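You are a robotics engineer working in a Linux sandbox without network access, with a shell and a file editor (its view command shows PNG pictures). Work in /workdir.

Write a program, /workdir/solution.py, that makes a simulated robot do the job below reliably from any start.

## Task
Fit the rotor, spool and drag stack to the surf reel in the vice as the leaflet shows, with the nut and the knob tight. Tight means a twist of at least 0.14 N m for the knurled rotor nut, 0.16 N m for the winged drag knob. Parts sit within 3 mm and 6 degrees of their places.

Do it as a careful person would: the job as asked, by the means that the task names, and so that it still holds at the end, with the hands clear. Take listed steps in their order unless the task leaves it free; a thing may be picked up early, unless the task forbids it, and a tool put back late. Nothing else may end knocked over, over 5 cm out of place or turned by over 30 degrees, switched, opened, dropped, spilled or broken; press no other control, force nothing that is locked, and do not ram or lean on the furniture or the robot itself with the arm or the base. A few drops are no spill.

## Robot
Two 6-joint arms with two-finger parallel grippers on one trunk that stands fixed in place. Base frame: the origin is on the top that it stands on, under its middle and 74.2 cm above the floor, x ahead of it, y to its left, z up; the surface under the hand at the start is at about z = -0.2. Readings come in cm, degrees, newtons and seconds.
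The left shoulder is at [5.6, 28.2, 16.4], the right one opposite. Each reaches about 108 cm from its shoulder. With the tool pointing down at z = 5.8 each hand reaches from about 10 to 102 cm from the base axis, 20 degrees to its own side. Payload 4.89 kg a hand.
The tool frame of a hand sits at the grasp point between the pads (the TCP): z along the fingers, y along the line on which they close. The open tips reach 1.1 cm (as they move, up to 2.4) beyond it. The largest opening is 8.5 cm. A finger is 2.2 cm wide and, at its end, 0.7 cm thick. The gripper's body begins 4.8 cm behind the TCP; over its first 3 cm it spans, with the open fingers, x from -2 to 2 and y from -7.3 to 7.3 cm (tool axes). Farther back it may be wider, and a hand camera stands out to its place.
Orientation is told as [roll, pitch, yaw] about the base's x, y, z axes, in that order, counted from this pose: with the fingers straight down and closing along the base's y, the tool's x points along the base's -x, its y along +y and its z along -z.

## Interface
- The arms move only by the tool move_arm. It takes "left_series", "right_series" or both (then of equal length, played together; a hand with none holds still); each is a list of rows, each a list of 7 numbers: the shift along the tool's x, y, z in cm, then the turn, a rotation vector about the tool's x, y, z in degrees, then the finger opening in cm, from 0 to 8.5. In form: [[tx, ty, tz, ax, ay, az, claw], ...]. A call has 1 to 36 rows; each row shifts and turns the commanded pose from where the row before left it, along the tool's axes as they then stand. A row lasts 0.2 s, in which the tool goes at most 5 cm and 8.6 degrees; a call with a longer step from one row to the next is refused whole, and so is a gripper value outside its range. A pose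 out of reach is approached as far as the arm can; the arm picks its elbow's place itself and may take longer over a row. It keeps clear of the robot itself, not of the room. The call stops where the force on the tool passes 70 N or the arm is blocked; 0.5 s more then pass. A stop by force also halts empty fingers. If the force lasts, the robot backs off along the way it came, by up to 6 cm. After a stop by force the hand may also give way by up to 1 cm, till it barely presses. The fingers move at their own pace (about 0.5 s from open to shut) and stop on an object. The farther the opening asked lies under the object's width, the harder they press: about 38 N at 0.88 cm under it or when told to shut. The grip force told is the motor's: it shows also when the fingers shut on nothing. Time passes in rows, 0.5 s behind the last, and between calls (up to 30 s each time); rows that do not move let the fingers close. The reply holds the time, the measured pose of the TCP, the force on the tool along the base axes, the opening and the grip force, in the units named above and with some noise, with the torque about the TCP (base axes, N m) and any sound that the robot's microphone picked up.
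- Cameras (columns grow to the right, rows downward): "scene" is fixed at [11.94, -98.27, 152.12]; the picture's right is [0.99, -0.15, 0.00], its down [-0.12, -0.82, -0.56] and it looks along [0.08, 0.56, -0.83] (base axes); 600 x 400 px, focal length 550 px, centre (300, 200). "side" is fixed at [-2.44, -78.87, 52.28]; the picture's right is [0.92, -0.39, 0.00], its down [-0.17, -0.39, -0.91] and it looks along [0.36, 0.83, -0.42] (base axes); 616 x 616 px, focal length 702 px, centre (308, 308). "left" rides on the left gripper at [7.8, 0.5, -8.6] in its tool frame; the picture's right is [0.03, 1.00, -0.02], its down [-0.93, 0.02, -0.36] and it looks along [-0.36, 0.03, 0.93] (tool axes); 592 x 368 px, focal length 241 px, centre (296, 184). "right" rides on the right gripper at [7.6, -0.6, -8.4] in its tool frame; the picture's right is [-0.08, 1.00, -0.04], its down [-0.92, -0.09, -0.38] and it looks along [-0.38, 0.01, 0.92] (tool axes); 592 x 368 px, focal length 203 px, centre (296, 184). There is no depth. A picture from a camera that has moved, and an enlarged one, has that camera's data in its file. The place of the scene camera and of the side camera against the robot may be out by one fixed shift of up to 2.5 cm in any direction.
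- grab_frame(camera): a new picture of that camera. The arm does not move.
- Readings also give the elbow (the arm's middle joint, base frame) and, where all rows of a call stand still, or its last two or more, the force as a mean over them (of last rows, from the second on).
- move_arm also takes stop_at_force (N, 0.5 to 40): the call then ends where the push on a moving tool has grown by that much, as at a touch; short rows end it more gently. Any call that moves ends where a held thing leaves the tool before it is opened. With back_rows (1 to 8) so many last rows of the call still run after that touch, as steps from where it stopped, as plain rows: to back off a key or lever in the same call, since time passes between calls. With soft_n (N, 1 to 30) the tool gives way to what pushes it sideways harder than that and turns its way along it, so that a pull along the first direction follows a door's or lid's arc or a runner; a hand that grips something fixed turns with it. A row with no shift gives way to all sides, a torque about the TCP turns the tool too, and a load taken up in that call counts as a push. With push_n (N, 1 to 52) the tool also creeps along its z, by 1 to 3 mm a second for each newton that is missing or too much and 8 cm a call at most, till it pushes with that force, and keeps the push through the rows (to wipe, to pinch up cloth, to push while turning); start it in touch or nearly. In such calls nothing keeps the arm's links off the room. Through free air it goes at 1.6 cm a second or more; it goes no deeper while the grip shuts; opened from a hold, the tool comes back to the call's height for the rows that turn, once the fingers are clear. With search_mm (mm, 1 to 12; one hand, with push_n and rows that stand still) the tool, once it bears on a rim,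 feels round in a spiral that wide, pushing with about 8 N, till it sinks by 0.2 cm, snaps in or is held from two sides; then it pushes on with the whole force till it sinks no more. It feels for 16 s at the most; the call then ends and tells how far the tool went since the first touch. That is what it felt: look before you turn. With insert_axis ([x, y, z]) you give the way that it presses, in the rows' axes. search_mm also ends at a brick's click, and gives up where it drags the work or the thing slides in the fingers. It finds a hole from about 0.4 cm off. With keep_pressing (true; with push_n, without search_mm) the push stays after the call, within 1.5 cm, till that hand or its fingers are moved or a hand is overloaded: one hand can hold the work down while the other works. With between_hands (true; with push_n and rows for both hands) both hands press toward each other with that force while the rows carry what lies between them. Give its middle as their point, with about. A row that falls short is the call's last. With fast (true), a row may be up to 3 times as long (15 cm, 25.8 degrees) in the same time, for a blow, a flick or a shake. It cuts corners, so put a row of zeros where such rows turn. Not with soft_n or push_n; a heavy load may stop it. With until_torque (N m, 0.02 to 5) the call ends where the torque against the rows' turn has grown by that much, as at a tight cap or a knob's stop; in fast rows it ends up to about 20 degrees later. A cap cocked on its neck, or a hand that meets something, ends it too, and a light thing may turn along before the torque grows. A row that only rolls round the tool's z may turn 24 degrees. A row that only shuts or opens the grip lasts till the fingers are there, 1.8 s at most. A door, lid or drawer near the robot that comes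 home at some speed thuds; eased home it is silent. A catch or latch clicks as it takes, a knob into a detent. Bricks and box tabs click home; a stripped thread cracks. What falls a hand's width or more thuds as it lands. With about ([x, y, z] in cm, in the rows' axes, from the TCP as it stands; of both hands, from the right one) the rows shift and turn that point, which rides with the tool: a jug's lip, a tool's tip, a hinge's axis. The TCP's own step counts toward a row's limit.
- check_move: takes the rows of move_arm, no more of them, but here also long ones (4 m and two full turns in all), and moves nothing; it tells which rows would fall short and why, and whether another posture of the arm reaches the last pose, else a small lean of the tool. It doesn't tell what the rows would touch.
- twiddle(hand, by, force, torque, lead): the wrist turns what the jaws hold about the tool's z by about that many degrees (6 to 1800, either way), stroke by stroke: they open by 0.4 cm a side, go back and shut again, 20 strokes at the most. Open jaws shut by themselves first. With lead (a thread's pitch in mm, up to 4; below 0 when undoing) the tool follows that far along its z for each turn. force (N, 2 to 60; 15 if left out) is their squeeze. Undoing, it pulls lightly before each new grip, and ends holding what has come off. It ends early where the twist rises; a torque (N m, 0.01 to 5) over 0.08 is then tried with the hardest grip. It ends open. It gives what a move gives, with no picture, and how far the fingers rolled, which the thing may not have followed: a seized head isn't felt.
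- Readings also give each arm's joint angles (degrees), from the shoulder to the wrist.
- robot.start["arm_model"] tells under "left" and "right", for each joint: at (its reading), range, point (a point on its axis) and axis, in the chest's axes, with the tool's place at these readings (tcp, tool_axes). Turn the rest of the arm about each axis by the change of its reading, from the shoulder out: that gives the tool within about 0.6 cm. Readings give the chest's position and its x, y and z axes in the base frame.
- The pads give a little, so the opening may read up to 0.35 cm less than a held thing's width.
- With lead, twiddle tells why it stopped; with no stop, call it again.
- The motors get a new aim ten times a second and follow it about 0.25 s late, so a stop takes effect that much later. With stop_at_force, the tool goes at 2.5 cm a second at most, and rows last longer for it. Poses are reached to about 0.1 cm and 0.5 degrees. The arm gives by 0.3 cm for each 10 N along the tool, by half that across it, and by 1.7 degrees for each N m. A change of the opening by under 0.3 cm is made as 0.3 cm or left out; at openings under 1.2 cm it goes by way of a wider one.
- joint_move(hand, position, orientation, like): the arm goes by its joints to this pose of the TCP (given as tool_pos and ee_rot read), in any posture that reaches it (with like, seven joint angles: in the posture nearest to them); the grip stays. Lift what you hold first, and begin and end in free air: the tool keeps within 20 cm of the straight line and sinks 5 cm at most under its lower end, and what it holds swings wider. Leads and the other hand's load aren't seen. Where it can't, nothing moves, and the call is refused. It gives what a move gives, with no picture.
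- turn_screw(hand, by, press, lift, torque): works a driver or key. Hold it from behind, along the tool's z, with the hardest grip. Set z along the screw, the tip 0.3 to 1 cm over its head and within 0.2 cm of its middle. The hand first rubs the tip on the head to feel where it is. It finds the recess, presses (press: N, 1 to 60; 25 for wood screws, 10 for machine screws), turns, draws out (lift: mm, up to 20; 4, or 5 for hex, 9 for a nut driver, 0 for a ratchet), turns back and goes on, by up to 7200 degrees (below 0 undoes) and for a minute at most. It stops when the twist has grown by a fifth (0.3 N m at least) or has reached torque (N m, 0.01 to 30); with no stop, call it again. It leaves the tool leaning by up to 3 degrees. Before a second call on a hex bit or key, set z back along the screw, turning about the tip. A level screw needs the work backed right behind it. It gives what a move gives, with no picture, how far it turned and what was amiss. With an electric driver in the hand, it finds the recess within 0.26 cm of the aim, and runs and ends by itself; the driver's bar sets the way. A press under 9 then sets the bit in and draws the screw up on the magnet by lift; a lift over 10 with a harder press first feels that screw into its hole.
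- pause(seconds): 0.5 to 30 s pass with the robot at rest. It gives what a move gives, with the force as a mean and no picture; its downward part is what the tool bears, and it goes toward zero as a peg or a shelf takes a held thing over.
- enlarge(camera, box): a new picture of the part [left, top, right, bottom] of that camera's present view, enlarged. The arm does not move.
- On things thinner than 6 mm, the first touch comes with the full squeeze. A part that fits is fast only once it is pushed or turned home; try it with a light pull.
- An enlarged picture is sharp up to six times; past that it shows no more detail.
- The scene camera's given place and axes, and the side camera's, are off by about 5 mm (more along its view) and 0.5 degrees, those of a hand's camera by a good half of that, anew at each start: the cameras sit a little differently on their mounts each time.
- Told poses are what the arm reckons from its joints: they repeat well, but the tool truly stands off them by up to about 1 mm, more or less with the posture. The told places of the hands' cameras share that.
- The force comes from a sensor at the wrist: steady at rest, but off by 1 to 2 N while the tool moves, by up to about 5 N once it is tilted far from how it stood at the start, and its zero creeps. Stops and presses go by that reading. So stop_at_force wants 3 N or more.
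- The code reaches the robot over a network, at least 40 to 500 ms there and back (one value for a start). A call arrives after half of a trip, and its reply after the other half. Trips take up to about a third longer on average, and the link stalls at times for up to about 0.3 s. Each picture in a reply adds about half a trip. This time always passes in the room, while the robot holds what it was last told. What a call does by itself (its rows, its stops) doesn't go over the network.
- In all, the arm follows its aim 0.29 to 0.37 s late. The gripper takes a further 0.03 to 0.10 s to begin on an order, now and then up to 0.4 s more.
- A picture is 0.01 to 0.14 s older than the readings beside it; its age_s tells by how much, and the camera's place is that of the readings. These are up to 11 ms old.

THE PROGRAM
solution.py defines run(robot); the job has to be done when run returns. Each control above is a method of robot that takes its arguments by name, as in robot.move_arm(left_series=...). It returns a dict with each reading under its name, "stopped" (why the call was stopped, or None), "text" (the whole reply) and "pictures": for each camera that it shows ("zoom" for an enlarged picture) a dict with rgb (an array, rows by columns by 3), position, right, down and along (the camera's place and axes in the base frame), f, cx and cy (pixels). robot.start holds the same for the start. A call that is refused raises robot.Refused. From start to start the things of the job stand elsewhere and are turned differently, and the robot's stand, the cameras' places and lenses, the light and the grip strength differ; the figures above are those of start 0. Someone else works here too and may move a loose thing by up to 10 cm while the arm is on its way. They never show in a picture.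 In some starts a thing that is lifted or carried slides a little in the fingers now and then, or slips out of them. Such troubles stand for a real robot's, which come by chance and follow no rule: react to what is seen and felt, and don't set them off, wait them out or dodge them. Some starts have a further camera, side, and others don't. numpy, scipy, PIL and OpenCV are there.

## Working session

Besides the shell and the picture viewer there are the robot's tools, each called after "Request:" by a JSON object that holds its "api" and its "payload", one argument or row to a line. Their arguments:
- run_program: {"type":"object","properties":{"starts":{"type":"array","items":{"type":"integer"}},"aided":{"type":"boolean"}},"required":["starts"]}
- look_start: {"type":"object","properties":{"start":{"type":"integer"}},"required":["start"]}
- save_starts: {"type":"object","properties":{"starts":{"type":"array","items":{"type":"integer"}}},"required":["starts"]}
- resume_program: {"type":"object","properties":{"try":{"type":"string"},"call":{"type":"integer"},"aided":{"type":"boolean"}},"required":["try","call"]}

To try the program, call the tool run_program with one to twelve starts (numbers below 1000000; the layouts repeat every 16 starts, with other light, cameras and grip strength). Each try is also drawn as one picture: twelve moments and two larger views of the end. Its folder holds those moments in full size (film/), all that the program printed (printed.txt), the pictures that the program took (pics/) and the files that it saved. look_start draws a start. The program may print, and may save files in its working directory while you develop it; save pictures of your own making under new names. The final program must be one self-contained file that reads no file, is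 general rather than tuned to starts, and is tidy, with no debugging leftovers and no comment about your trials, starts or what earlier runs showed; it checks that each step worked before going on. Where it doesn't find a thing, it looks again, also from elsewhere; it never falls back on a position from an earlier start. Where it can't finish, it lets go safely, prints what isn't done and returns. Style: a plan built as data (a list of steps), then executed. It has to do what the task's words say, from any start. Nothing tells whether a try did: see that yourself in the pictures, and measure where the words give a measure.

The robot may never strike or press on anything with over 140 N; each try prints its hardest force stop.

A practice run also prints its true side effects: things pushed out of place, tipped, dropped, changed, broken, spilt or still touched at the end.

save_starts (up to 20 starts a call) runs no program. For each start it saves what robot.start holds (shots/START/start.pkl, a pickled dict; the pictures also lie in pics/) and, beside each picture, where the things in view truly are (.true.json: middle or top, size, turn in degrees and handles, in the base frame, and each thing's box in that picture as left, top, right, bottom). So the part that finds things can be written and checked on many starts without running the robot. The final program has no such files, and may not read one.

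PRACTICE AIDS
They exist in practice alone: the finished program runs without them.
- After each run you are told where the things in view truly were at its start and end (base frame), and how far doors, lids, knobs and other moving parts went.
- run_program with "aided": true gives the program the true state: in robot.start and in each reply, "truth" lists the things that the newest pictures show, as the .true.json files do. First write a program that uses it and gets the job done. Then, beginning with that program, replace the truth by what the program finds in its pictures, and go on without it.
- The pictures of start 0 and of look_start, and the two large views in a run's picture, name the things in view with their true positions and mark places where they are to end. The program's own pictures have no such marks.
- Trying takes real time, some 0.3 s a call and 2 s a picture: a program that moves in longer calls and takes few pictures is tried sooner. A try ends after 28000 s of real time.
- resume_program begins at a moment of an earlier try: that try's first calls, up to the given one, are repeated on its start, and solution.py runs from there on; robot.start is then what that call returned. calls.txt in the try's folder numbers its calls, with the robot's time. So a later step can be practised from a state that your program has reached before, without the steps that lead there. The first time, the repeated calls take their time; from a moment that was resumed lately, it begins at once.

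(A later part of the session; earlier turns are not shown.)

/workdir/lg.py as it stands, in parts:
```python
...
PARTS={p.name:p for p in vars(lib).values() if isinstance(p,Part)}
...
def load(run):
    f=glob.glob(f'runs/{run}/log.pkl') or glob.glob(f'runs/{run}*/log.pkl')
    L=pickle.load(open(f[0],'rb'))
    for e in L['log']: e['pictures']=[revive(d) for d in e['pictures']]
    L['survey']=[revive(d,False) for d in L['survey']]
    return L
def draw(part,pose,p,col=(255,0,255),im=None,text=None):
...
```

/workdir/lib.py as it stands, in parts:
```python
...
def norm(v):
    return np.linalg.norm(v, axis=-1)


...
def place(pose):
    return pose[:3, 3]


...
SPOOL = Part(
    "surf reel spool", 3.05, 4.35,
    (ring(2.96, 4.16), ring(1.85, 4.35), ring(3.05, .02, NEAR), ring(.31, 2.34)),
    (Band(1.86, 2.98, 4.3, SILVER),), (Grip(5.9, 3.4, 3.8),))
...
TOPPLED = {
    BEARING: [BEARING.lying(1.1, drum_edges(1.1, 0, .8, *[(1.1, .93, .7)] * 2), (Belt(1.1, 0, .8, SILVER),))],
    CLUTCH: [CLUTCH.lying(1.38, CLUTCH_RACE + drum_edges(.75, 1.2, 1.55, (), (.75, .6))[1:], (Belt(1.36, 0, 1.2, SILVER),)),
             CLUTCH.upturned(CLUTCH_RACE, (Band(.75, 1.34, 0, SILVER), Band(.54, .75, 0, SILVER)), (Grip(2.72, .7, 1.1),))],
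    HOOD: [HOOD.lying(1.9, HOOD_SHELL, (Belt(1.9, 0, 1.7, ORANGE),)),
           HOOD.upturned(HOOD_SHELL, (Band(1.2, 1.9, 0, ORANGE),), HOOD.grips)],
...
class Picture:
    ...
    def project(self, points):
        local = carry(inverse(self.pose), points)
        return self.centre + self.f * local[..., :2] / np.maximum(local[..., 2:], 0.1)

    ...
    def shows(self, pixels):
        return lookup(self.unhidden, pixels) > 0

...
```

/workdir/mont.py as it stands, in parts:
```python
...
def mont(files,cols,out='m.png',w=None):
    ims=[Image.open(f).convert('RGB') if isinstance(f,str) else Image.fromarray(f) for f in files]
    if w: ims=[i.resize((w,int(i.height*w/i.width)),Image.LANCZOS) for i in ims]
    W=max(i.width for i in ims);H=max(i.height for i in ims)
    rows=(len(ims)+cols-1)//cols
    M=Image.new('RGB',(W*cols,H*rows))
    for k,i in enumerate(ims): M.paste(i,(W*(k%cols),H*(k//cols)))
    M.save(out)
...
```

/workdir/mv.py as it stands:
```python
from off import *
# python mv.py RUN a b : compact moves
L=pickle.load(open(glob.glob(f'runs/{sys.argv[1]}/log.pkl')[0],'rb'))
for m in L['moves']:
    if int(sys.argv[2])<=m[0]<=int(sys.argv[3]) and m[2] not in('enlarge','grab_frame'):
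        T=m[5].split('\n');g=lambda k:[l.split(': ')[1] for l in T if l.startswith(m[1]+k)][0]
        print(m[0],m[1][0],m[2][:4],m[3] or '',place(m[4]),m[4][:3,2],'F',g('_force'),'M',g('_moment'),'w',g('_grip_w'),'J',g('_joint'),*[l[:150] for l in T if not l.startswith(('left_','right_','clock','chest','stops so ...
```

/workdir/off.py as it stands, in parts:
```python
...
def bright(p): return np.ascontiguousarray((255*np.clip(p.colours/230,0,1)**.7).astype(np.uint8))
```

```bash
cd /workdir; for s in 131 140 133 128; do echo == $s; grep -E "^(TOPP|Trying|Looking|Could|[A-Za-z]*Error)|STOP|grasp.*swing=[-0-9]|laying|changes|inspect.*stance=[19]" runs/037_start$s/printed.txt | tr -s ' ' | sed 's/support=/s/;s/colour=/c/' | awk '!/inspect/ || /s0\.[6-9]|s1\.0/' | cut -c1-140 | head -48; done
```

```text
== 131
TOPPLED pinion bearing 90 [ 23.8 -12.3 2.4]
 [6 c76 t128] changes n=[[22.3, -12.2, 0.6]]
Looking again: the pinion bearing has been moved.
 [12 c94 t168] inspect s0.98 c0.97 foot=0.45 stance=90.0 at [17.26 -7.79 -0.52] tilt 88.9 yaw -33.9
TOPPLED roller clutch 140 [24.8 -8.3 11. ]
 [24 c140 t257] changes n=[[33.0, -16.5, 0.9]]
 [26 c144 t264] inspect s0.98 c0.98 foot=1.65 stance=90.0 at [ 31.39 -16.78 0.68] tilt 89.1 yaw -155.0 TRUE [32.7, -16.1] -0.1 tilt 0 yaw 77
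 [27 c144 t264] inspect s0.93 c0.3 foot=0.41 stance=180.0 at [ 32.61 -16.21 -0.55] tilt 0.7 yaw -37.1 TRUE [32.7, -16.1] -0.1 tilt 0 yaw 77.
TOPPLED clutch hood 90 [ 43. -11.3 3.2]
 [39 c189 t352] changes n=[[26.3, -11.0, 0.3], [40.7, -41.9, 0.4], [47.0, -10.6, 1.1]]
 [41 c193 t359] inspect s0.81 c0.99 foot=0.08 stance=90.0 at [ 47.31 -10.81 -0.89] tilt 2.4 yaw -93.6 TRUE [47.3, -10.6] -1.2 tilt 90 yaw 17
 [44 c197 t371] inspect s0.92 c0.99 foot=0.01 stance=90.0 at [ 47.32 -10.76 -0.95] tilt 0.4 yaw -93.9 TRUE [47.3, -10.6] -1.2 tilt 90 yaw 17
TOPPLED knurled rotor nut 90 [ 23. -16.3 2.4]
 [69 c289 t585] inspect s0.63 c0.65 foot=1.89 stance=90.0 at [ 39.87 -51.87 0.93] tilt 45.2 yaw 53.7 TRUE [20.1, -12.8] -0.9 tilt 0 yaw 38.0
 [71 c293 t600] inspect s0.82 c0.72 foot=0.44 stance=90.0 at [ 20.27 -12.05 -0.53] tilt 76.0 yaw -104.1 TRUE [20.1, -12.8] -0.9 tilt 0 yaw 3
TOPPLED click wheel 90 [ 33.9 -10. 2.4]
 [103 c451 t887] inspect s0.71 c0.0 foot=2.07 stance=90.0 at [32.89 -7.77 1.11] tilt 5.7 yaw 89.0 TRUE [32.9, -6.0] -0.9 tilt 0 yaw -35.0
TOPPLED surf reel spool 140 [ 23.5 -15.9 11. ]
 [115 c500 t991] changes n=[[-2.0, -38.5, 0.4], [7.2, -28.9, 1.2], [7.3, -33.9, 1.2], [34.0, -3.7, 0.3]]
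 [117 c504 t996] inspect s0.74 c0.99 foot=0.11 stance=92.0 at [ 7.76 -29.61 -0.85] tilt 0.5 yaw -57.1 TRUE [7.7, -29.5] -2.1 tilt 92 yaw -14
 [120 c508 t1016] inspect s0.75 c0.98 foot=0.1 stance=92.0 at [ 7.78 -29.64 -0.86] tilt 0.9 yaw -57.2 TRUE [7.7, -29.5] -2.1 tilt 92 yaw -14
 [122 c508 t1016] grasp cost=9.88 side=right tilt=40.0 swing=0 kind=Dab
 [129 c530 t1082] inspect s0.79 c0.99 foot=0.11 stance=92.0 at [ 8.42 -28.6 -0.85] tilt 0.3 yaw -48.8 TRUE [8.5, -28.5] -1.5 tilt 92 yaw -12
 [132 c534 t1096] inspect s0.7 c0.99 foot=0.13 stance=92.0 at [ 8.45 -28.59 -0.83] tilt 1.0 yaw -48.4 TRUE [8.5, -28.5] -1.5 tilt 92 yaw -12
 [134 c534 t1096] grasp cost=8.56 side=right tilt=40.0 swing=0 kind=Grip
Trying again: the fingers met something beside the surf reel spool.
 [137 c549 t1152] inspect s0.85 c0.99 foot=0.08 stance=92.0 at [ 8.4 -28.53 -0.88] tilt 0.6 yaw -48.3 TRUE [8.5, -28.5] -1.5 tilt 92 yaw -12
 [140 c553 t1166] inspect s0.72 c0.99 foot=0.12 stance=92.0 at [ 8.56 -28.69 -0.85] tilt 1.4 yaw -47.6 TRUE [8.5, -28.5] -1.5 tilt 92 yaw -1
 [142 c553 t1166] grasp cost=10.1 side=right tilt=50.0 swing=0 kind=Dab
 [148 c574 t1236] changes n=[[12.4, -28.8, 1.2], [16.7, 7.9, 0.3]]
 [151 c578 t1243] inspect s0.74 c0.85 foot=-0.4 stance=180.0 at [ 12.36 -29.79 -1.36] tilt 0.9 yaw 2.8 TRUE [12.5, -29.7] -0.9 tilt 180 yaw 
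 [154 c582 t1259] inspect s0.81 c0.85 foot=-0.29 stance=180.0 at [ 12.52 -29.78 -1.26] tilt 1.6 yaw -1.6 TRUE [12.5, -29.7] -0.9 tilt 180 ya
 [155 c582 t1259] grasp cost=3.03 side=right tilt=50.0 swing=-90 kind=Grip
 [158 c592 t1287] laying cost=-1.61 cramp=0.54 at=[ 16. -12. -0.96]
 [160 c606 t1320] inspect s0.86 c0.99 foot=0.05 stance=92.0 at [ 15.97 -12.33 -0.91] tilt 0.6 yaw 160.5 TRUE [16.0, -12.3] -1.8 tilt 92 yaw 
 [163 c610 t1332] inspect s0.73 c0.99 foot=0.1 stance=92.0 at [ 15.78 -12.31 -0.86] tilt 1.9 yaw 160.8 TRUE [16.0, -12.3] -1.8 tilt 92 yaw 6
 [165 c615 t1367] inspect s0.71 c0.99 foot=-0.06 stance=92.0 at [ 15.91 -12.26 -1.02] tilt 0.2 yaw 160.7 TRUE [16.0, -12.3] -1.8 tilt 92 yaw
TOPPLED pressure plate 120 [25.8 14.7 11. ]
 [214 c782 t1658] inspect s0.9 c0.99 foot=0.43 stance=180.0 at [29.07 14.8 -0.53] tilt 0.6 yaw -15.3 TRUE [29.1, 14.8] -0.1 tilt 0 yaw 52.0
 STOP 792 stopped in row 3 (left hand): the held thing left the tool; the comman [29.49 14.67 2.52]
Looking again: a part slipped out of the fingers.
 [218 c799 t1688] inspect s0.91 c0.99 foot=0.43 stance=180.0 at [28.95 14.81 -0.54] tilt 0.4 yaw -41.5 TRUE [29.0, 14.8] -0.1 tilt 0 yaw 51.
 STOP 809 stopped in row 3 (left hand): the held thing left the tool; the comman [28.56 14.85 2.65]
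Looking again: a part slipped out of the fingers.
 [222 c816 t1722] inspect s0.91 c0.99 foot=0.4 stance=180.0 at [29.04 14.73 -0.57] tilt 0.3 yaw 9.1 TRUE [29.1, 14.8] -0.1 tilt 0 yaw 51.0
 STOP 836 stopped in row 2 (left hand): it sank and bears again, or is held from [32.2 -1.21 17.44]
TOPPLED winged drag knob 140 [18.6 17.7 11. ]
 [235 c875 t1864] changes n=[[26.0, -10.7, 0.3], [27.0, 22.0, 1.1], [32.7, 15.1, 0.4], [35.3, 2.9, 0.3]]
== 140
TOPPLED pinion bearing 90 [ 9. 23.6 3.2]
 [6 c72 t114] changes n=[[2.1, 45.7, 0.3], [10.5, 23.3, 1.1]]
 [9 c79 t135] changes n=[]
 [10 c83 t145] changes n=[[10.6, 22.2, 0.8], [15.3, -20.1, 0.3]]
 [12 c87 t153] inspect s0.62 c0.73 foot=0.67 stance=90.0 at [ 9.9 22.43 0.48] tilt 41.5 yaw -129.8 TRUE [10.3, 23.0] -0.3 tilt 180 yaw -116.
TOPPLED roller clutch 90 [26.3 27.1 3.5]
 [25 c137 t269] changes n=[[0.6, 45.0, 0.3], [20.7, 29.1, 0.8]]
 [27 c141 t276] inspect s0.76 c0.99 foot=0.05 stance=90.0 at [20.39 29.21 -0.14] tilt 44.5 yaw -15.5 TRUE [21.1, 29.0] -0.4 tilt 42 yaw -97.
 [28 c141 t276] inspect s0.75 c0.55 foot=-0.64 stance=180.0 at [21.39 28.56 -0.83] tilt 24.4 yaw -24.2 TRUE [21.1, 29.0] -0.4 tilt 42 yaw -9
TOPPLED clutch hood 90 [18.4 22.2 4. ]
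 [42 c191 t389] inspect s0.96 c0.96 foot=0.43 stance=180.0 at [19.34 22.01 0.24] tilt 16.0 yaw 4.4 TRUE [19.1, 22.1] -0.5 tilt 164 yaw 127.0
 [45 c195 t401] inspect s0.99 c0.93 foot=0.35 stance=180.0 at [19.29 22.01 0.16] tilt 15.8 yaw -16.8 TRUE [19.1, 22.1] -0.5 tilt 164 yaw 127
 [46 c195 t401] grasp cost=3.01 side=right tilt=32.0 swing=90 kind=Grip
 [49 c205 t424] laying cost=-1.23 cramp=0.63 at=[ 52. -30. -0.19]
 [51 c219 t457] inspect s0.9 c0.99 foot=-0.13 stance=90.0 at [ 51.91 -30.01 -0.32] tilt 0.7 yaw -19.7 TRUE [51.9, -30.0] -0.5 tilt 90 yaw 71
 [54 c223 t469] inspect s0.97 c0.99 foot=-0.07 stance=90.0 at [ 51.89 -30.04 -0.26] tilt 0.5 yaw -19.6 TRUE [51.9, -30.0] -0.5 tilt 90 yaw 7
TOPPLED knurled rotor nut 90 [ 27. -22.2 3.2]
 [78 c306 t638] inspect s0.67 c0.62 foot=1.69 stance=90.0 at [ 44.24 -43.36 1.5 ] tilt 25.2 yaw -26.5 TRUE [25.2, -21.1] 0.3 tilt 90 yaw 72.
 [79 c309 t648] changes n=[[25.5, -21.2, 1.1], [26.1, -52.8, 0.9], [28.5, -40.7, 0.7], [34.8, -13.7, 0.7]]
 [81 c313 t655] inspect s0.99 c0.93 foot=0.72 stance=90.0 at [ 25.22 -21.13 0.53] tilt 0.3 yaw 162.0 TRUE [25.2, -21.1] 0.3 tilt 90 yaw 72.0
 [83 c317 t664] inspect s0.98 c0.97 foot=0.74 stance=90.0 at [ 25.22 -21.16 0.55] tilt 0.2 yaw 162.5 TRUE [25.2, -21.1] 0.3 tilt 90 yaw 72.0
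Looking again: the knurled rotor nut has been moved.
 [87 c331 t697] inspect s0.66 c0.0 foot=0.28 stance=90.0 at [ 26.33 -52.39 0.09] tilt 25.6 yaw 70.7 TRUE [33.8, -18.8] 0.1 tilt 90 yaw 176.0
 [88 c334 t708] changes n=[[-0.1, -44.9, 0.3], [15.4, -19.8, 0.3], [20.2, -50.4, 0.8], [25.0, -16.5, 0.3], [26.0, -52.8, 0.9], [27.1, -40.2,
 [90 c338 t715] inspect s1.0 c0.98 foot=0.74 stance=90.0 at [ 33.82 -18.84 0.55] tilt 0.5 yaw -93.9 TRUE [33.8, -18.8] 0.1 tilt 90 yaw 176.0
 [92 c342 t724] inspect s0.99 c0.92 foot=0.74 stance=90.0 at [ 33.81 -18.85 0.55] tilt 0.0 yaw 86.6 TRUE [33.8, -18.8] 0.1 tilt 90 yaw 176.0
TOPPLED click wheel 90 [11.9 18. 3.2]
 [134 c547 t1093] inspect s0.94 c0.88 foot=0.3 stance=90.0 at [12.01 16.95 0.11] tilt 89.9 yaw -39.9 TRUE [12.8, 17.8] -0.3 tilt 180 yaw 48.
TOPPLED surf reel spool 140 [ 21. -14.3 11.8]
 [149 c597 t1201] changes n=[[15.3, -20.2, 0.3], [19.7, -15.2, 1.1], [24.2, -38.5, 0.4], [33.9, -11.9, 0.8]]
 [152 c601 t1208] inspect s0.78 c0.83 foot=0.6 stance=180.0 at [ 21. -14.44 0.41] tilt 3.1 yaw 16.2 TRUE [21.0, -14.2] 0.5 tilt 180 yaw 96.0
 [155 c605 t1222] inspect s0.81 c0.83 foot=0.66 stance=180.0 at [ 21.23 -14.17 0.47] tilt 3.7 yaw 1.4 TRUE [21.0, -14.2] 0.5 tilt 180 yaw 96
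 [156 c605 t1222] grasp cost=3.05 side=right tilt=32.0 swing=90 kind=Grip
 [159 c616 t1256] laying cost=-1.33 cramp=0.54 at=[ 49. -33. -0.19]
 [164 c635 t1322] inspect s0.8 c0.99 foot=-0.21 stance=92.0 at [ 49.4 -32.64 -0.4 ] tilt 0.5 yaw -30.0 TRUE [49.4, -32.6] -1.1 tilt 92 yaw -
 [167 c639 t1336] inspect s0.74 c0.99 foot=-0.18 stance=92.0 at [ 49.44 -32.65 -0.37] tilt 0.5 yaw -29.9 TRUE [49.4, -32.6] -1.1 tilt 92 yaw
TOPPLED pressure plate 120 [13.3 6.6 11.8]
 [220 c816 t1663] inspect s0.95 c0.99 foot=0.07 stance=180.0 at [17.89 12.57 -0.12] tilt 10.6 yaw 29.6 TRUE [17.8, 12.6] -0.5 tilt 168 yaw -
 [222 c820 t1671] inspect s0.97 c0.99 foot=0.06 stance=180.0 at [17.88 12.56 -0.13] tilt 10.0 yaw -51.7 TRUE [17.8, 12.6] -0.5 tilt 168 yaw 
 [223 c820 t1671] grasp cost=3.08 side=right tilt=40.0 swing=104 kind=Grip
 [226 c830 t1688] laying cost=-1.47 cramp=0.54 at=[16. -6. -0.19]
 [228 c845 t1724] inspect s0.9 c0.99 foot=-0.46 stance=180.0 at [17.17 -7.02 -0.65] tilt 1.6 yaw 16.3 TRUE [17.2, -7.0] -0.3 tilt 0 yaw 151.
 STOP 855 stopped in row 3 (right hand): the held thing left the tool; the comma [17.43 -7.29 2.5 ]
Looking again: a part slipped out of the fingers.
 [232 c862 t1757] inspect s0.89 c0.99 foot=-0.47 stance=180.0 at [17.02 -6.83 -0.66] tilt 0.4 yaw 30.9 TRUE [17.0, -6.8] -0.3 tilt 0 yaw 148
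 [234 c866 t1763] inspect s0.9 c0.99 foot=-0.47 stance=180.0 at [17.03 -6.85 -0.66] tilt 0.3 yaw 31.1 TRUE [17.0, -6.8] -0.3 tilt 0 yaw 148.
TOPPLED winged drag knob 140 [ 13.2 -10.2 11.8]
 [247 c922 t1881] changes n=[[15.3, -20.0, 0.3], [18.6, -9.2, 0.6], [22.2, -10.4, 0.6], [24.1, -38.5, 0.4], [28.2, 13.6, 0.3], [30.0, 19.3, 
== 133
 STOP 54 stopped in row 4 (left hand): the held thing left the tool; the comman [20.08 10.24 20.54]
TOPPLE FAILED a part slipped out of the fingers
 [7 c60 t130] changes n=[[24.7, 9.9, 1.0]]
 [9 c64 t140] inspect s0.98 c0.86 foot=1.13 stance=90.0 at [24.19 8.84 0.71] tilt 88.4 yaw -121.0 TRUE [24.6, 9.9] 0.3 tilt 180 yaw 43.0
 STOP 99 stopped in row 6 (left hand): the held thing left the tool; the comman [37.68 -9.46 9.67]
TOPPLE FAILED a part slipped out of the fingers
 [21 c105 t223] changes n=[[40.3, -3.0, 0.7]]
 [23 c109 t232] inspect s0.76 c0.56 foot=1.01 stance=90.0 at [39.08 -4.36 0.59] tilt 42.4 yaw 97.4 TRUE [38.9, -3.5] -0.4 tilt 135 yaw -134.
 [24 c109 t232] inspect s0.69 c0.88 foot=0.15 stance=180.0 at [39.02 -4.03 -0.27] tilt 12.6 yaw -41.0 TRUE [38.9, -3.5] -0.4 tilt 135 yaw -1
 [27 c113 t245] inspect s0.79 c0.93 foot=1.31 stance=180.0 at [38.82 -2.87 0.89] tilt 46.7 yaw -23.5 TRUE [38.9, -3.5] -0.4 tilt 135 yaw -13
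 [28 c113 t245] grasp cost=3.11 side=left tilt=50.0 swing=-90 kind=Grip
 [31 c123 t274] laying cost=-1.22 cramp=0.54 at=[43. 66. -0.42]
 [33 c138 t315] inspect s0.92 c0.99 foot=-0.04 stance=90.0 at [42.98 66.1 -0.46] tilt 0.2 yaw -11.8 TRUE [42.9, 66.1] -1.0 tilt 90 yaw 79.0
 [36 c142 t329] inspect s0.81 c0.99 foot=-0.04 stance=90.0 at [43. 66.21 -0.46] tilt 3.1 yaw -11.4 TRUE [42.9, 66.1] -1.0 tilt 90 yaw 79.0
TOPPLED clutch hood 90 [25.9 45.7 3.8]
 [49 c189 t457] changes n=[[26.2, 41.5, 1.1]]
 [51 c193 t466] inspect s0.82 c0.99 foot=0.67 stance=90.0 at [25.42 41.82 0.24] tilt 0.3 yaw 22.6 TRUE [25.4, 41.8] -0.2 tilt 90 yaw 113.0
 [54 c198 t489] inspect s0.9 c0.99 foot=0.73 stance=90.0 at [25.45 41.81 0.31] tilt 0.7 yaw 23.1 TRUE [25.4, 41.8] -0.2 tilt 90 yaw 113.0
 [56 c198 t489] grasp cost=3.27 side=left tilt=50.0 swing=-90 kind=Grip
 [59 c206 t518] laying cost=-1.14 cramp=0.54 at=[40. 69. -0.42]
 [62 c220 t554] inspect s0.63 c1.0 foot=-0.05 stance=180.0 at [39.97 69. -0.47] tilt 0.2 yaw -4.3 TRUE [39.9, 69.0] -0.5 tilt 0 yaw 157.0
 STOP 292 stopped in row 5 (left hand): the held thing left the tool; the comman [24.69 65.14 8.45]
TOPPLE FAILED a part slipped out of the fingers
 [86 c300 t759] inspect s0.69 c0.74 foot=2.45 stance=90.0 at [ 30.58 -23.16 2.02] tilt 84.4 yaw -68.5 TRUE [28.1, 67.0] -0.5 tilt 180 yaw 15
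 [88 c305 t783] inspect s0.99 c0.98 foot=0.69 stance=90.0 at [27.15 66.62 0.27] tilt 89.4 yaw -156.8 TRUE [28.1, 67.0] -0.5 tilt 180 yaw 152
TOPPLED click wheel 90 [33.5 33.6 3. ]
 [119 c463 t1116] changes n=[[26.8, 21.0, 0.4], [27.2, 28.9, 0.5], [34.1, 31.3, 0.8], [38.3, -2.4, 0.9]]
 [121 c467 t1125] inspect s0.97 c0.98 foot=0.06 stance=90.0 at [33.94 31.29 -0.37] tilt 0.5 yaw -84.5
 [123 c471 t1137] inspect s0.92 c0.98 foot=-0.02 stance=90.0 at [33.94 31.27 -0.44] tilt 0.2 yaw -83.7
 [124 c471 t1137] grasp cost=6.88 side=left tilt=50.0 swing=0 kind=Grip
 [127 c481 t1172] laying cost=-1.35 cramp=0.54 at=[13. 12. -0.42]
 [129 c495 t1209] inspect s0.99 c0.98 foot=-0.11 stance=90.0 at [13.11 11.96 -0.53] tilt 0.4 yaw 120.1 TRUE [13.0, 12.0] -0.9 tilt 90 yaw 30
 [131 c499 t1221] inspect s0.98 c0.98 foot=-0.03 stance=90.0 at [13.08 11.91 -0.45] tilt 0.6 yaw -59.4 TRUE [13.0, 12.0] -0.9 tilt 90 yaw 30
 [132 c499 t1221] grasp cost=3.1 side=left tilt=50.0 swing=-90 kind=Grip
Trying again: the fingers did not shut squarely on the click wheel.
 [138 c520 t1274] inspect s0.98 c0.98 foot=-0.16 stance=90.0 at [ 9.75 14.88 -0.58] tilt 0.3 yaw 59.2 TRUE [9.7, 14.9] -0.8 tilt 90 yaw -31.
 [139 c525 t1289] changes n=[[10.2, 15.0, 0.9], [15.3, 30.9, 0.6], [38.5, -1.5, 0.6]]
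 [141 c529 t1299] inspect s1.0 c0.98 foot=-0.11 stance=90.0 at [ 9.79 14.86 -0.53] tilt 0.5 yaw -120.8 TRUE [9.7, 14.9] -0.8 tilt 90 yaw -31
 [142 c534 t1312] changes n=[[15.5, 31.2, 0.3], [27.2, 33.9, 0.3], [30.9, 29.3, 0.4], [38.7, -0.3, 0.9]]
 [145 c541 t1333] changes n=[[7.6, 22.7, 0.3], [10.0, 15.1, 1.0], [15.2, 31.3, 0.5], [29.2, 21.1, 0.3]]
 [147 c545 t1344] inspect s0.94 c0.98 foot=0.08 stance=90.0 at [ 9.77 14.86 -0.34] tilt 1.4 yaw 58.9
 [150 c554 t1369] changes n=[[26.8, 21.0, 0.3], [27.2, 29.0, 0.5], [38.5, -2.4, 0.9]]
 [156 c605 t1479] inspect s0.6 c0.0 foot=3.65 stance=90.0 at [29.05 23.03 3.22] tilt 68.6 yaw 118.0
 [160 c624 t1543] inspect s0.6 c0.0 foot=2.2 stance=90.0 at [28.46 17.72 1.77] tilt 4.7 yaw -92.9
 [166 c636 t1598] inspect s0.68 c0.0 foot=-0.01 stance=90.0 at [64.66 41.04 -0.44] tilt 23.1 yaw 2.0
Could not fit the click wheel: the click wheel is nowhere to be seen.
== 128
TOPPLED pinion bearing 90 [14.2 21.1 2.6]
 [7 c77 t159] inspect s0.86 c0.92 foot=0.33 stance=90.0 at [15.08 21.73 -0.49] tilt 86.6 yaw 55.3 TRUE [14.2, 21.1] -0.8 tilt 180 yaw 151.0
Trying again: the right hand did not get there: it fell short.
 [10 c88 t186] inspect s0.98 c0.92 foot=0.34 stance=90.0 at [13.36 21.68 -0.48] tilt 88.8 yaw 144.5 TRUE [14.2, 21.1] -0.8 tilt 180 yaw 151.
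 STOP 125 stopped in row 13 (right hand): the arm was blocked (forearm on someth [25.01 6.44 14.09]
TOPPLE FAILED the right hand did not get there: stopped in row 13 (right hand): the arm was blocked (forearm on something outside); the comm
 STOP 128 stopped in row 3 (right hand): the arm was blocked (forearm on somethi [25.5 7.05 13.36]
Could not fit the roller clutch: the right hand did not get there: stopped in row 3 (right hand): the arm was blocked (forearm on something 
 STOP 130 stopped in row 3 (right hand): the arm was blocked (forearm on somethi [26.17 7.31 14.29]
```

```bash
cd /workdir && python mv.py 037_start128 78 82 | cut -c1-330; grep -A12 "TOPPLED winged" runs/037_start131/printed.txt | cut -c1-200 | head -6; grep -A12 "TOPPLED winged" runs/037_start140/printed.txt | cut -c1-200 | head -8; python - <<'E'
from off import *
ims=[]
for r in('037_start131','037_start140'):
    L=load(r);n=0
    for i,e in enumerate(L['log']):
        if e['tag']=='inspect' and e['truth'] and e['truth'][0]['tilt']>50 and ('knob' in e['part'] or ('spool' in e['part'] and e['values']['stance']==180 and e['truth'][0]['tilt']>170 and i in(154,155))):
            c=np.array(e['truth'][0]['centre'])
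            if all(p.shows(p.project(c[None]))[0] for p in e['pictures']) and n<4:
                n+=1;print(r,i,e['truth'][0])
                for p in e['pictures']:
                    u=p.project(c);rr=int(1.4*PARTS[e['part']].radius*p.f/norm(place(p.pose)-c));im=bright(p)
                    if 'spool' in e['part']: im=draw(TOPPLED[SPOOL][1],e['pose'],p,im=im)
                    ims.append(cv2.resize(cv2.getRectSubPix(im,(2*rr,2*rr),tuple(map(float,u))),(330,330),interpolation=cv2.INTER_CUBIC))
mont(ims,4,w=330)
E
```

```text
78 r move  [19.9  26.35 14.  ] [-0.36 -0.34 -0.87] F [-0.3, 0.0, -0.2] M [-0.02, -0.01, 0.02] w 3.2 J [63.8, 47.0, 0.0, 51.4, 70.2, 79.7, 17.8]
79 r move {'stop_at_force': 4.5} [16.95 23.61  7.12] [-0.36 -0.34 -0.87] F [0.1, 0.5, 0.6] M [-0.05, 0.01, 0.03] w 3.2 J [65.0, 44.5, 0.0, 66.3, 82.8, 79.6, 19.2] right hand out of reach, approached as far as the arm can: row 19 (row 19: the arm would meet the other arm; short by 0.5 cm and 0.0 degrees)
80 r move  [16.96 23.61  7.12] [-0.36 -0.34 -0.87] F [-0.4, 0.5, 0.5] M [-0.05, -0.04, 0.05] w 3.2 J [65.0, 44.5, 0.0, 66.3, 82.8, 79.6, 19.2] right hand out of reach, approached as far as the arm can: row 1 (row 1: the arm would meet the other arm; short by 1.1 cm and 0.0 degrees)
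81 r move  [19.16 25.6  12.29] [-0.36 -0.34 -0.87] F [-0.3, 0.8, -0.2] M [-0.12, 0.01, 0.05] w 3.2 J [64.2, 46.0, 0.0, 55.6, 73.5, 80.0, 18.5]
82 r move  [22.88 25.62 37.55] [-0.39  0.06 -0.92] F [-0.3, 0.6, -0.7] M [-0.06, 0.02, 0.02] w 8.49 J [57.4, 31.0, 0.0, 46.3, 67.3, 68.7, 54.3]
TOPPLED winged drag knob 140 [18.6 17.7 11. ]
  [235 c875 t1864] changes n=[[26.0, -10.7, 0.3], [27.0, 22.0, 1.1], [32.7, 15.1, 0.4], [35.3, 2.9, 0.3]]
  [236 c879 t1871] inspect support=0.39 colour=0.0 foot=1.59 stance=0.0 at [28.04 22.44  0.63] tilt 34.1 yaw -37.6 TRUE [27.8, 22.5] -1.2 tilt 137 yaw -42.0
  [237 c882 t1881] changes n=[[17.4, -2.4, 0.4], [20.7, -2.7, 0.4], [27.5, 22.2, 1.2], [31.5, 28.5, 0.5], [32.6, 11.4, 0.3], [32.6, 15.0, 0.5], [35.6, 2.3, 0.3]]
  [238 c886 t1886] inspect support=0.36 colour=0.01 foot=1.68 stance=0.0 at [27.61 22.6   0.72] tilt 30.4 yaw -50.6 TRUE [27.8, 22.5] -1.2 tilt 137 yaw -42.0
  [239 c890 t1896] inspect support=0.15 colour=0.0 foot=1.14 stance=0.0 at [33.26 13.92  0.18] tilt 57.3 yaw -76.3 TRUE [27.8, 22.5] -1.2 tilt 137 yaw -42.0
TOPPLED winged drag knob 140 [ 13.2 -10.2  11.8]
  [246 c919 t1872] inspect support=0.48 colour=0.23 foot=-0.2 stance=0.0 at [ 44.71 -42.9   -0.39] tilt 19.2 yaw 141.5 TRUE [17.7, -10.9] -0.3 tilt 180 yaw -174.0
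  [247 c922 t1881] changes n=[[15.3, -20.0, 0.3], [18.6, -9.2, 0.6], [22.2, -10.4, 0.6], [24.1, -38.5, 0.4], [28.2, 13.6, 0.3], [30.0, 19.3, 0.5], [30.3, 22.7, 0.3], [34.0, -11.8, 0.8]]
  [248 c926 t1887] inspect support=0.24 colour=0.0 foot=1.04 stance=0.0 at [ 33.36 -13.41   0.85] tilt 29.3 yaw -59.2 TRUE [17.7, -10.9] -0.3 tilt 180 yaw -174.0
  [249 c929 t1896] changes n=[[17.5, -9.4, 1.1], [20.6, -50.7, 0.9], [23.6, -51.9, 0.8], [23.8, -9.7, 0.7], [27.4, -40.3, 0.7], [34.9, -13.8, 0.7]]
  [250 c933 t1902] inspect support=0.43 colour=0.01 foot=0.8 stance=0.0 at [ 17.92 -10.59   0.61] tilt 30.3 yaw -127.6 TRUE [17.7, -10.9] -0.3 tilt 180 yaw -174.0
  [251 c937 t1917] inspect support=0.31 colour=0.0 foot=2.07 stance=0.0 at [ 20.79 -48.33   1.88] tilt 27.2 yaw 155.9 TRUE [17.7, -10.9] -0.3 tilt 180 yaw -174.0
  [252 c941 t1931] inspect support=0.29 colour=0.0 foot=0.14 stance=0.0 at [ 26.71 -50.2   -0.05] tilt 16.5 yaw 85.3 TRUE [17.7, -10.9] -0.3 tilt 180 yaw -174.0
037_start131 154 {'name': 'surf reel spool', 'centre': [12.5, -29.7, 1.3], 'size': [6.1, 6.1, 4.4], 'yaw': -100.0, 'tilt': 180, 'foot_top_z': [-0.9, 3.4]}
037_start131 236 {'name': 'winged drag knob', 'centre': [27.8, 22.5, 1.1], 'size': [4.2, 4.2, 2.3], 'yaw': -42.0, 'tilt': 137, 'foot_top_z': [-1.2, 3.3]}
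037_start131 238 {'name': 'winged drag knob', 'centre': [27.8, 22.5, 1.1], 'size': [4.2, 4.2, 2.3], 'yaw': -42.0, 'tilt': 137, 'foot_top_z': [-1.2, 3.3]}
037_start131 241 {'name': 'winged drag knob', 'centre': [27.8, 22.5, 1.1], 'size': [4.2, 4.2, 2.3], 'yaw': -42.0, 'tilt': 137, 'foot_top_z': [-1.2, 3.3]}
037_start140 155 {'name': 'surf reel spool', 'centre': [21.0, -14.2, 2.7], 'size': [6.1, 6.1, 4.4], 'yaw': 96.0, 'tilt': 180, 'foot_top_z': [0.5, 4.9]}
037_start140 250 {'name': 'winged drag knob', 'centre': [17.7, -10.9, 0.9], 'size': [4.2, 4.2, 2.3], 'yaw': -174.0, 'tilt': 180, 'foot_top_z': [-0.3, 2.0]}
037_start140 255 {'name': 'winged drag knob', 'centre': [17.7, -10.9, 0.9], 'size': [4.2, 4.2, 2.3], 'yaw': -174.0, 'tilt': 180, 'foot_top_z': [-0.3, 2.0]}
037_start140 260 {'name': 'winged drag knob', 'centre': [17.7, -10.9, 0.9], 'size': [4.2, 4.2, 2.3], 'yaw': -174.0, 'tilt': 180, 'foot_top_z': [-0.3, 2.0]}
```

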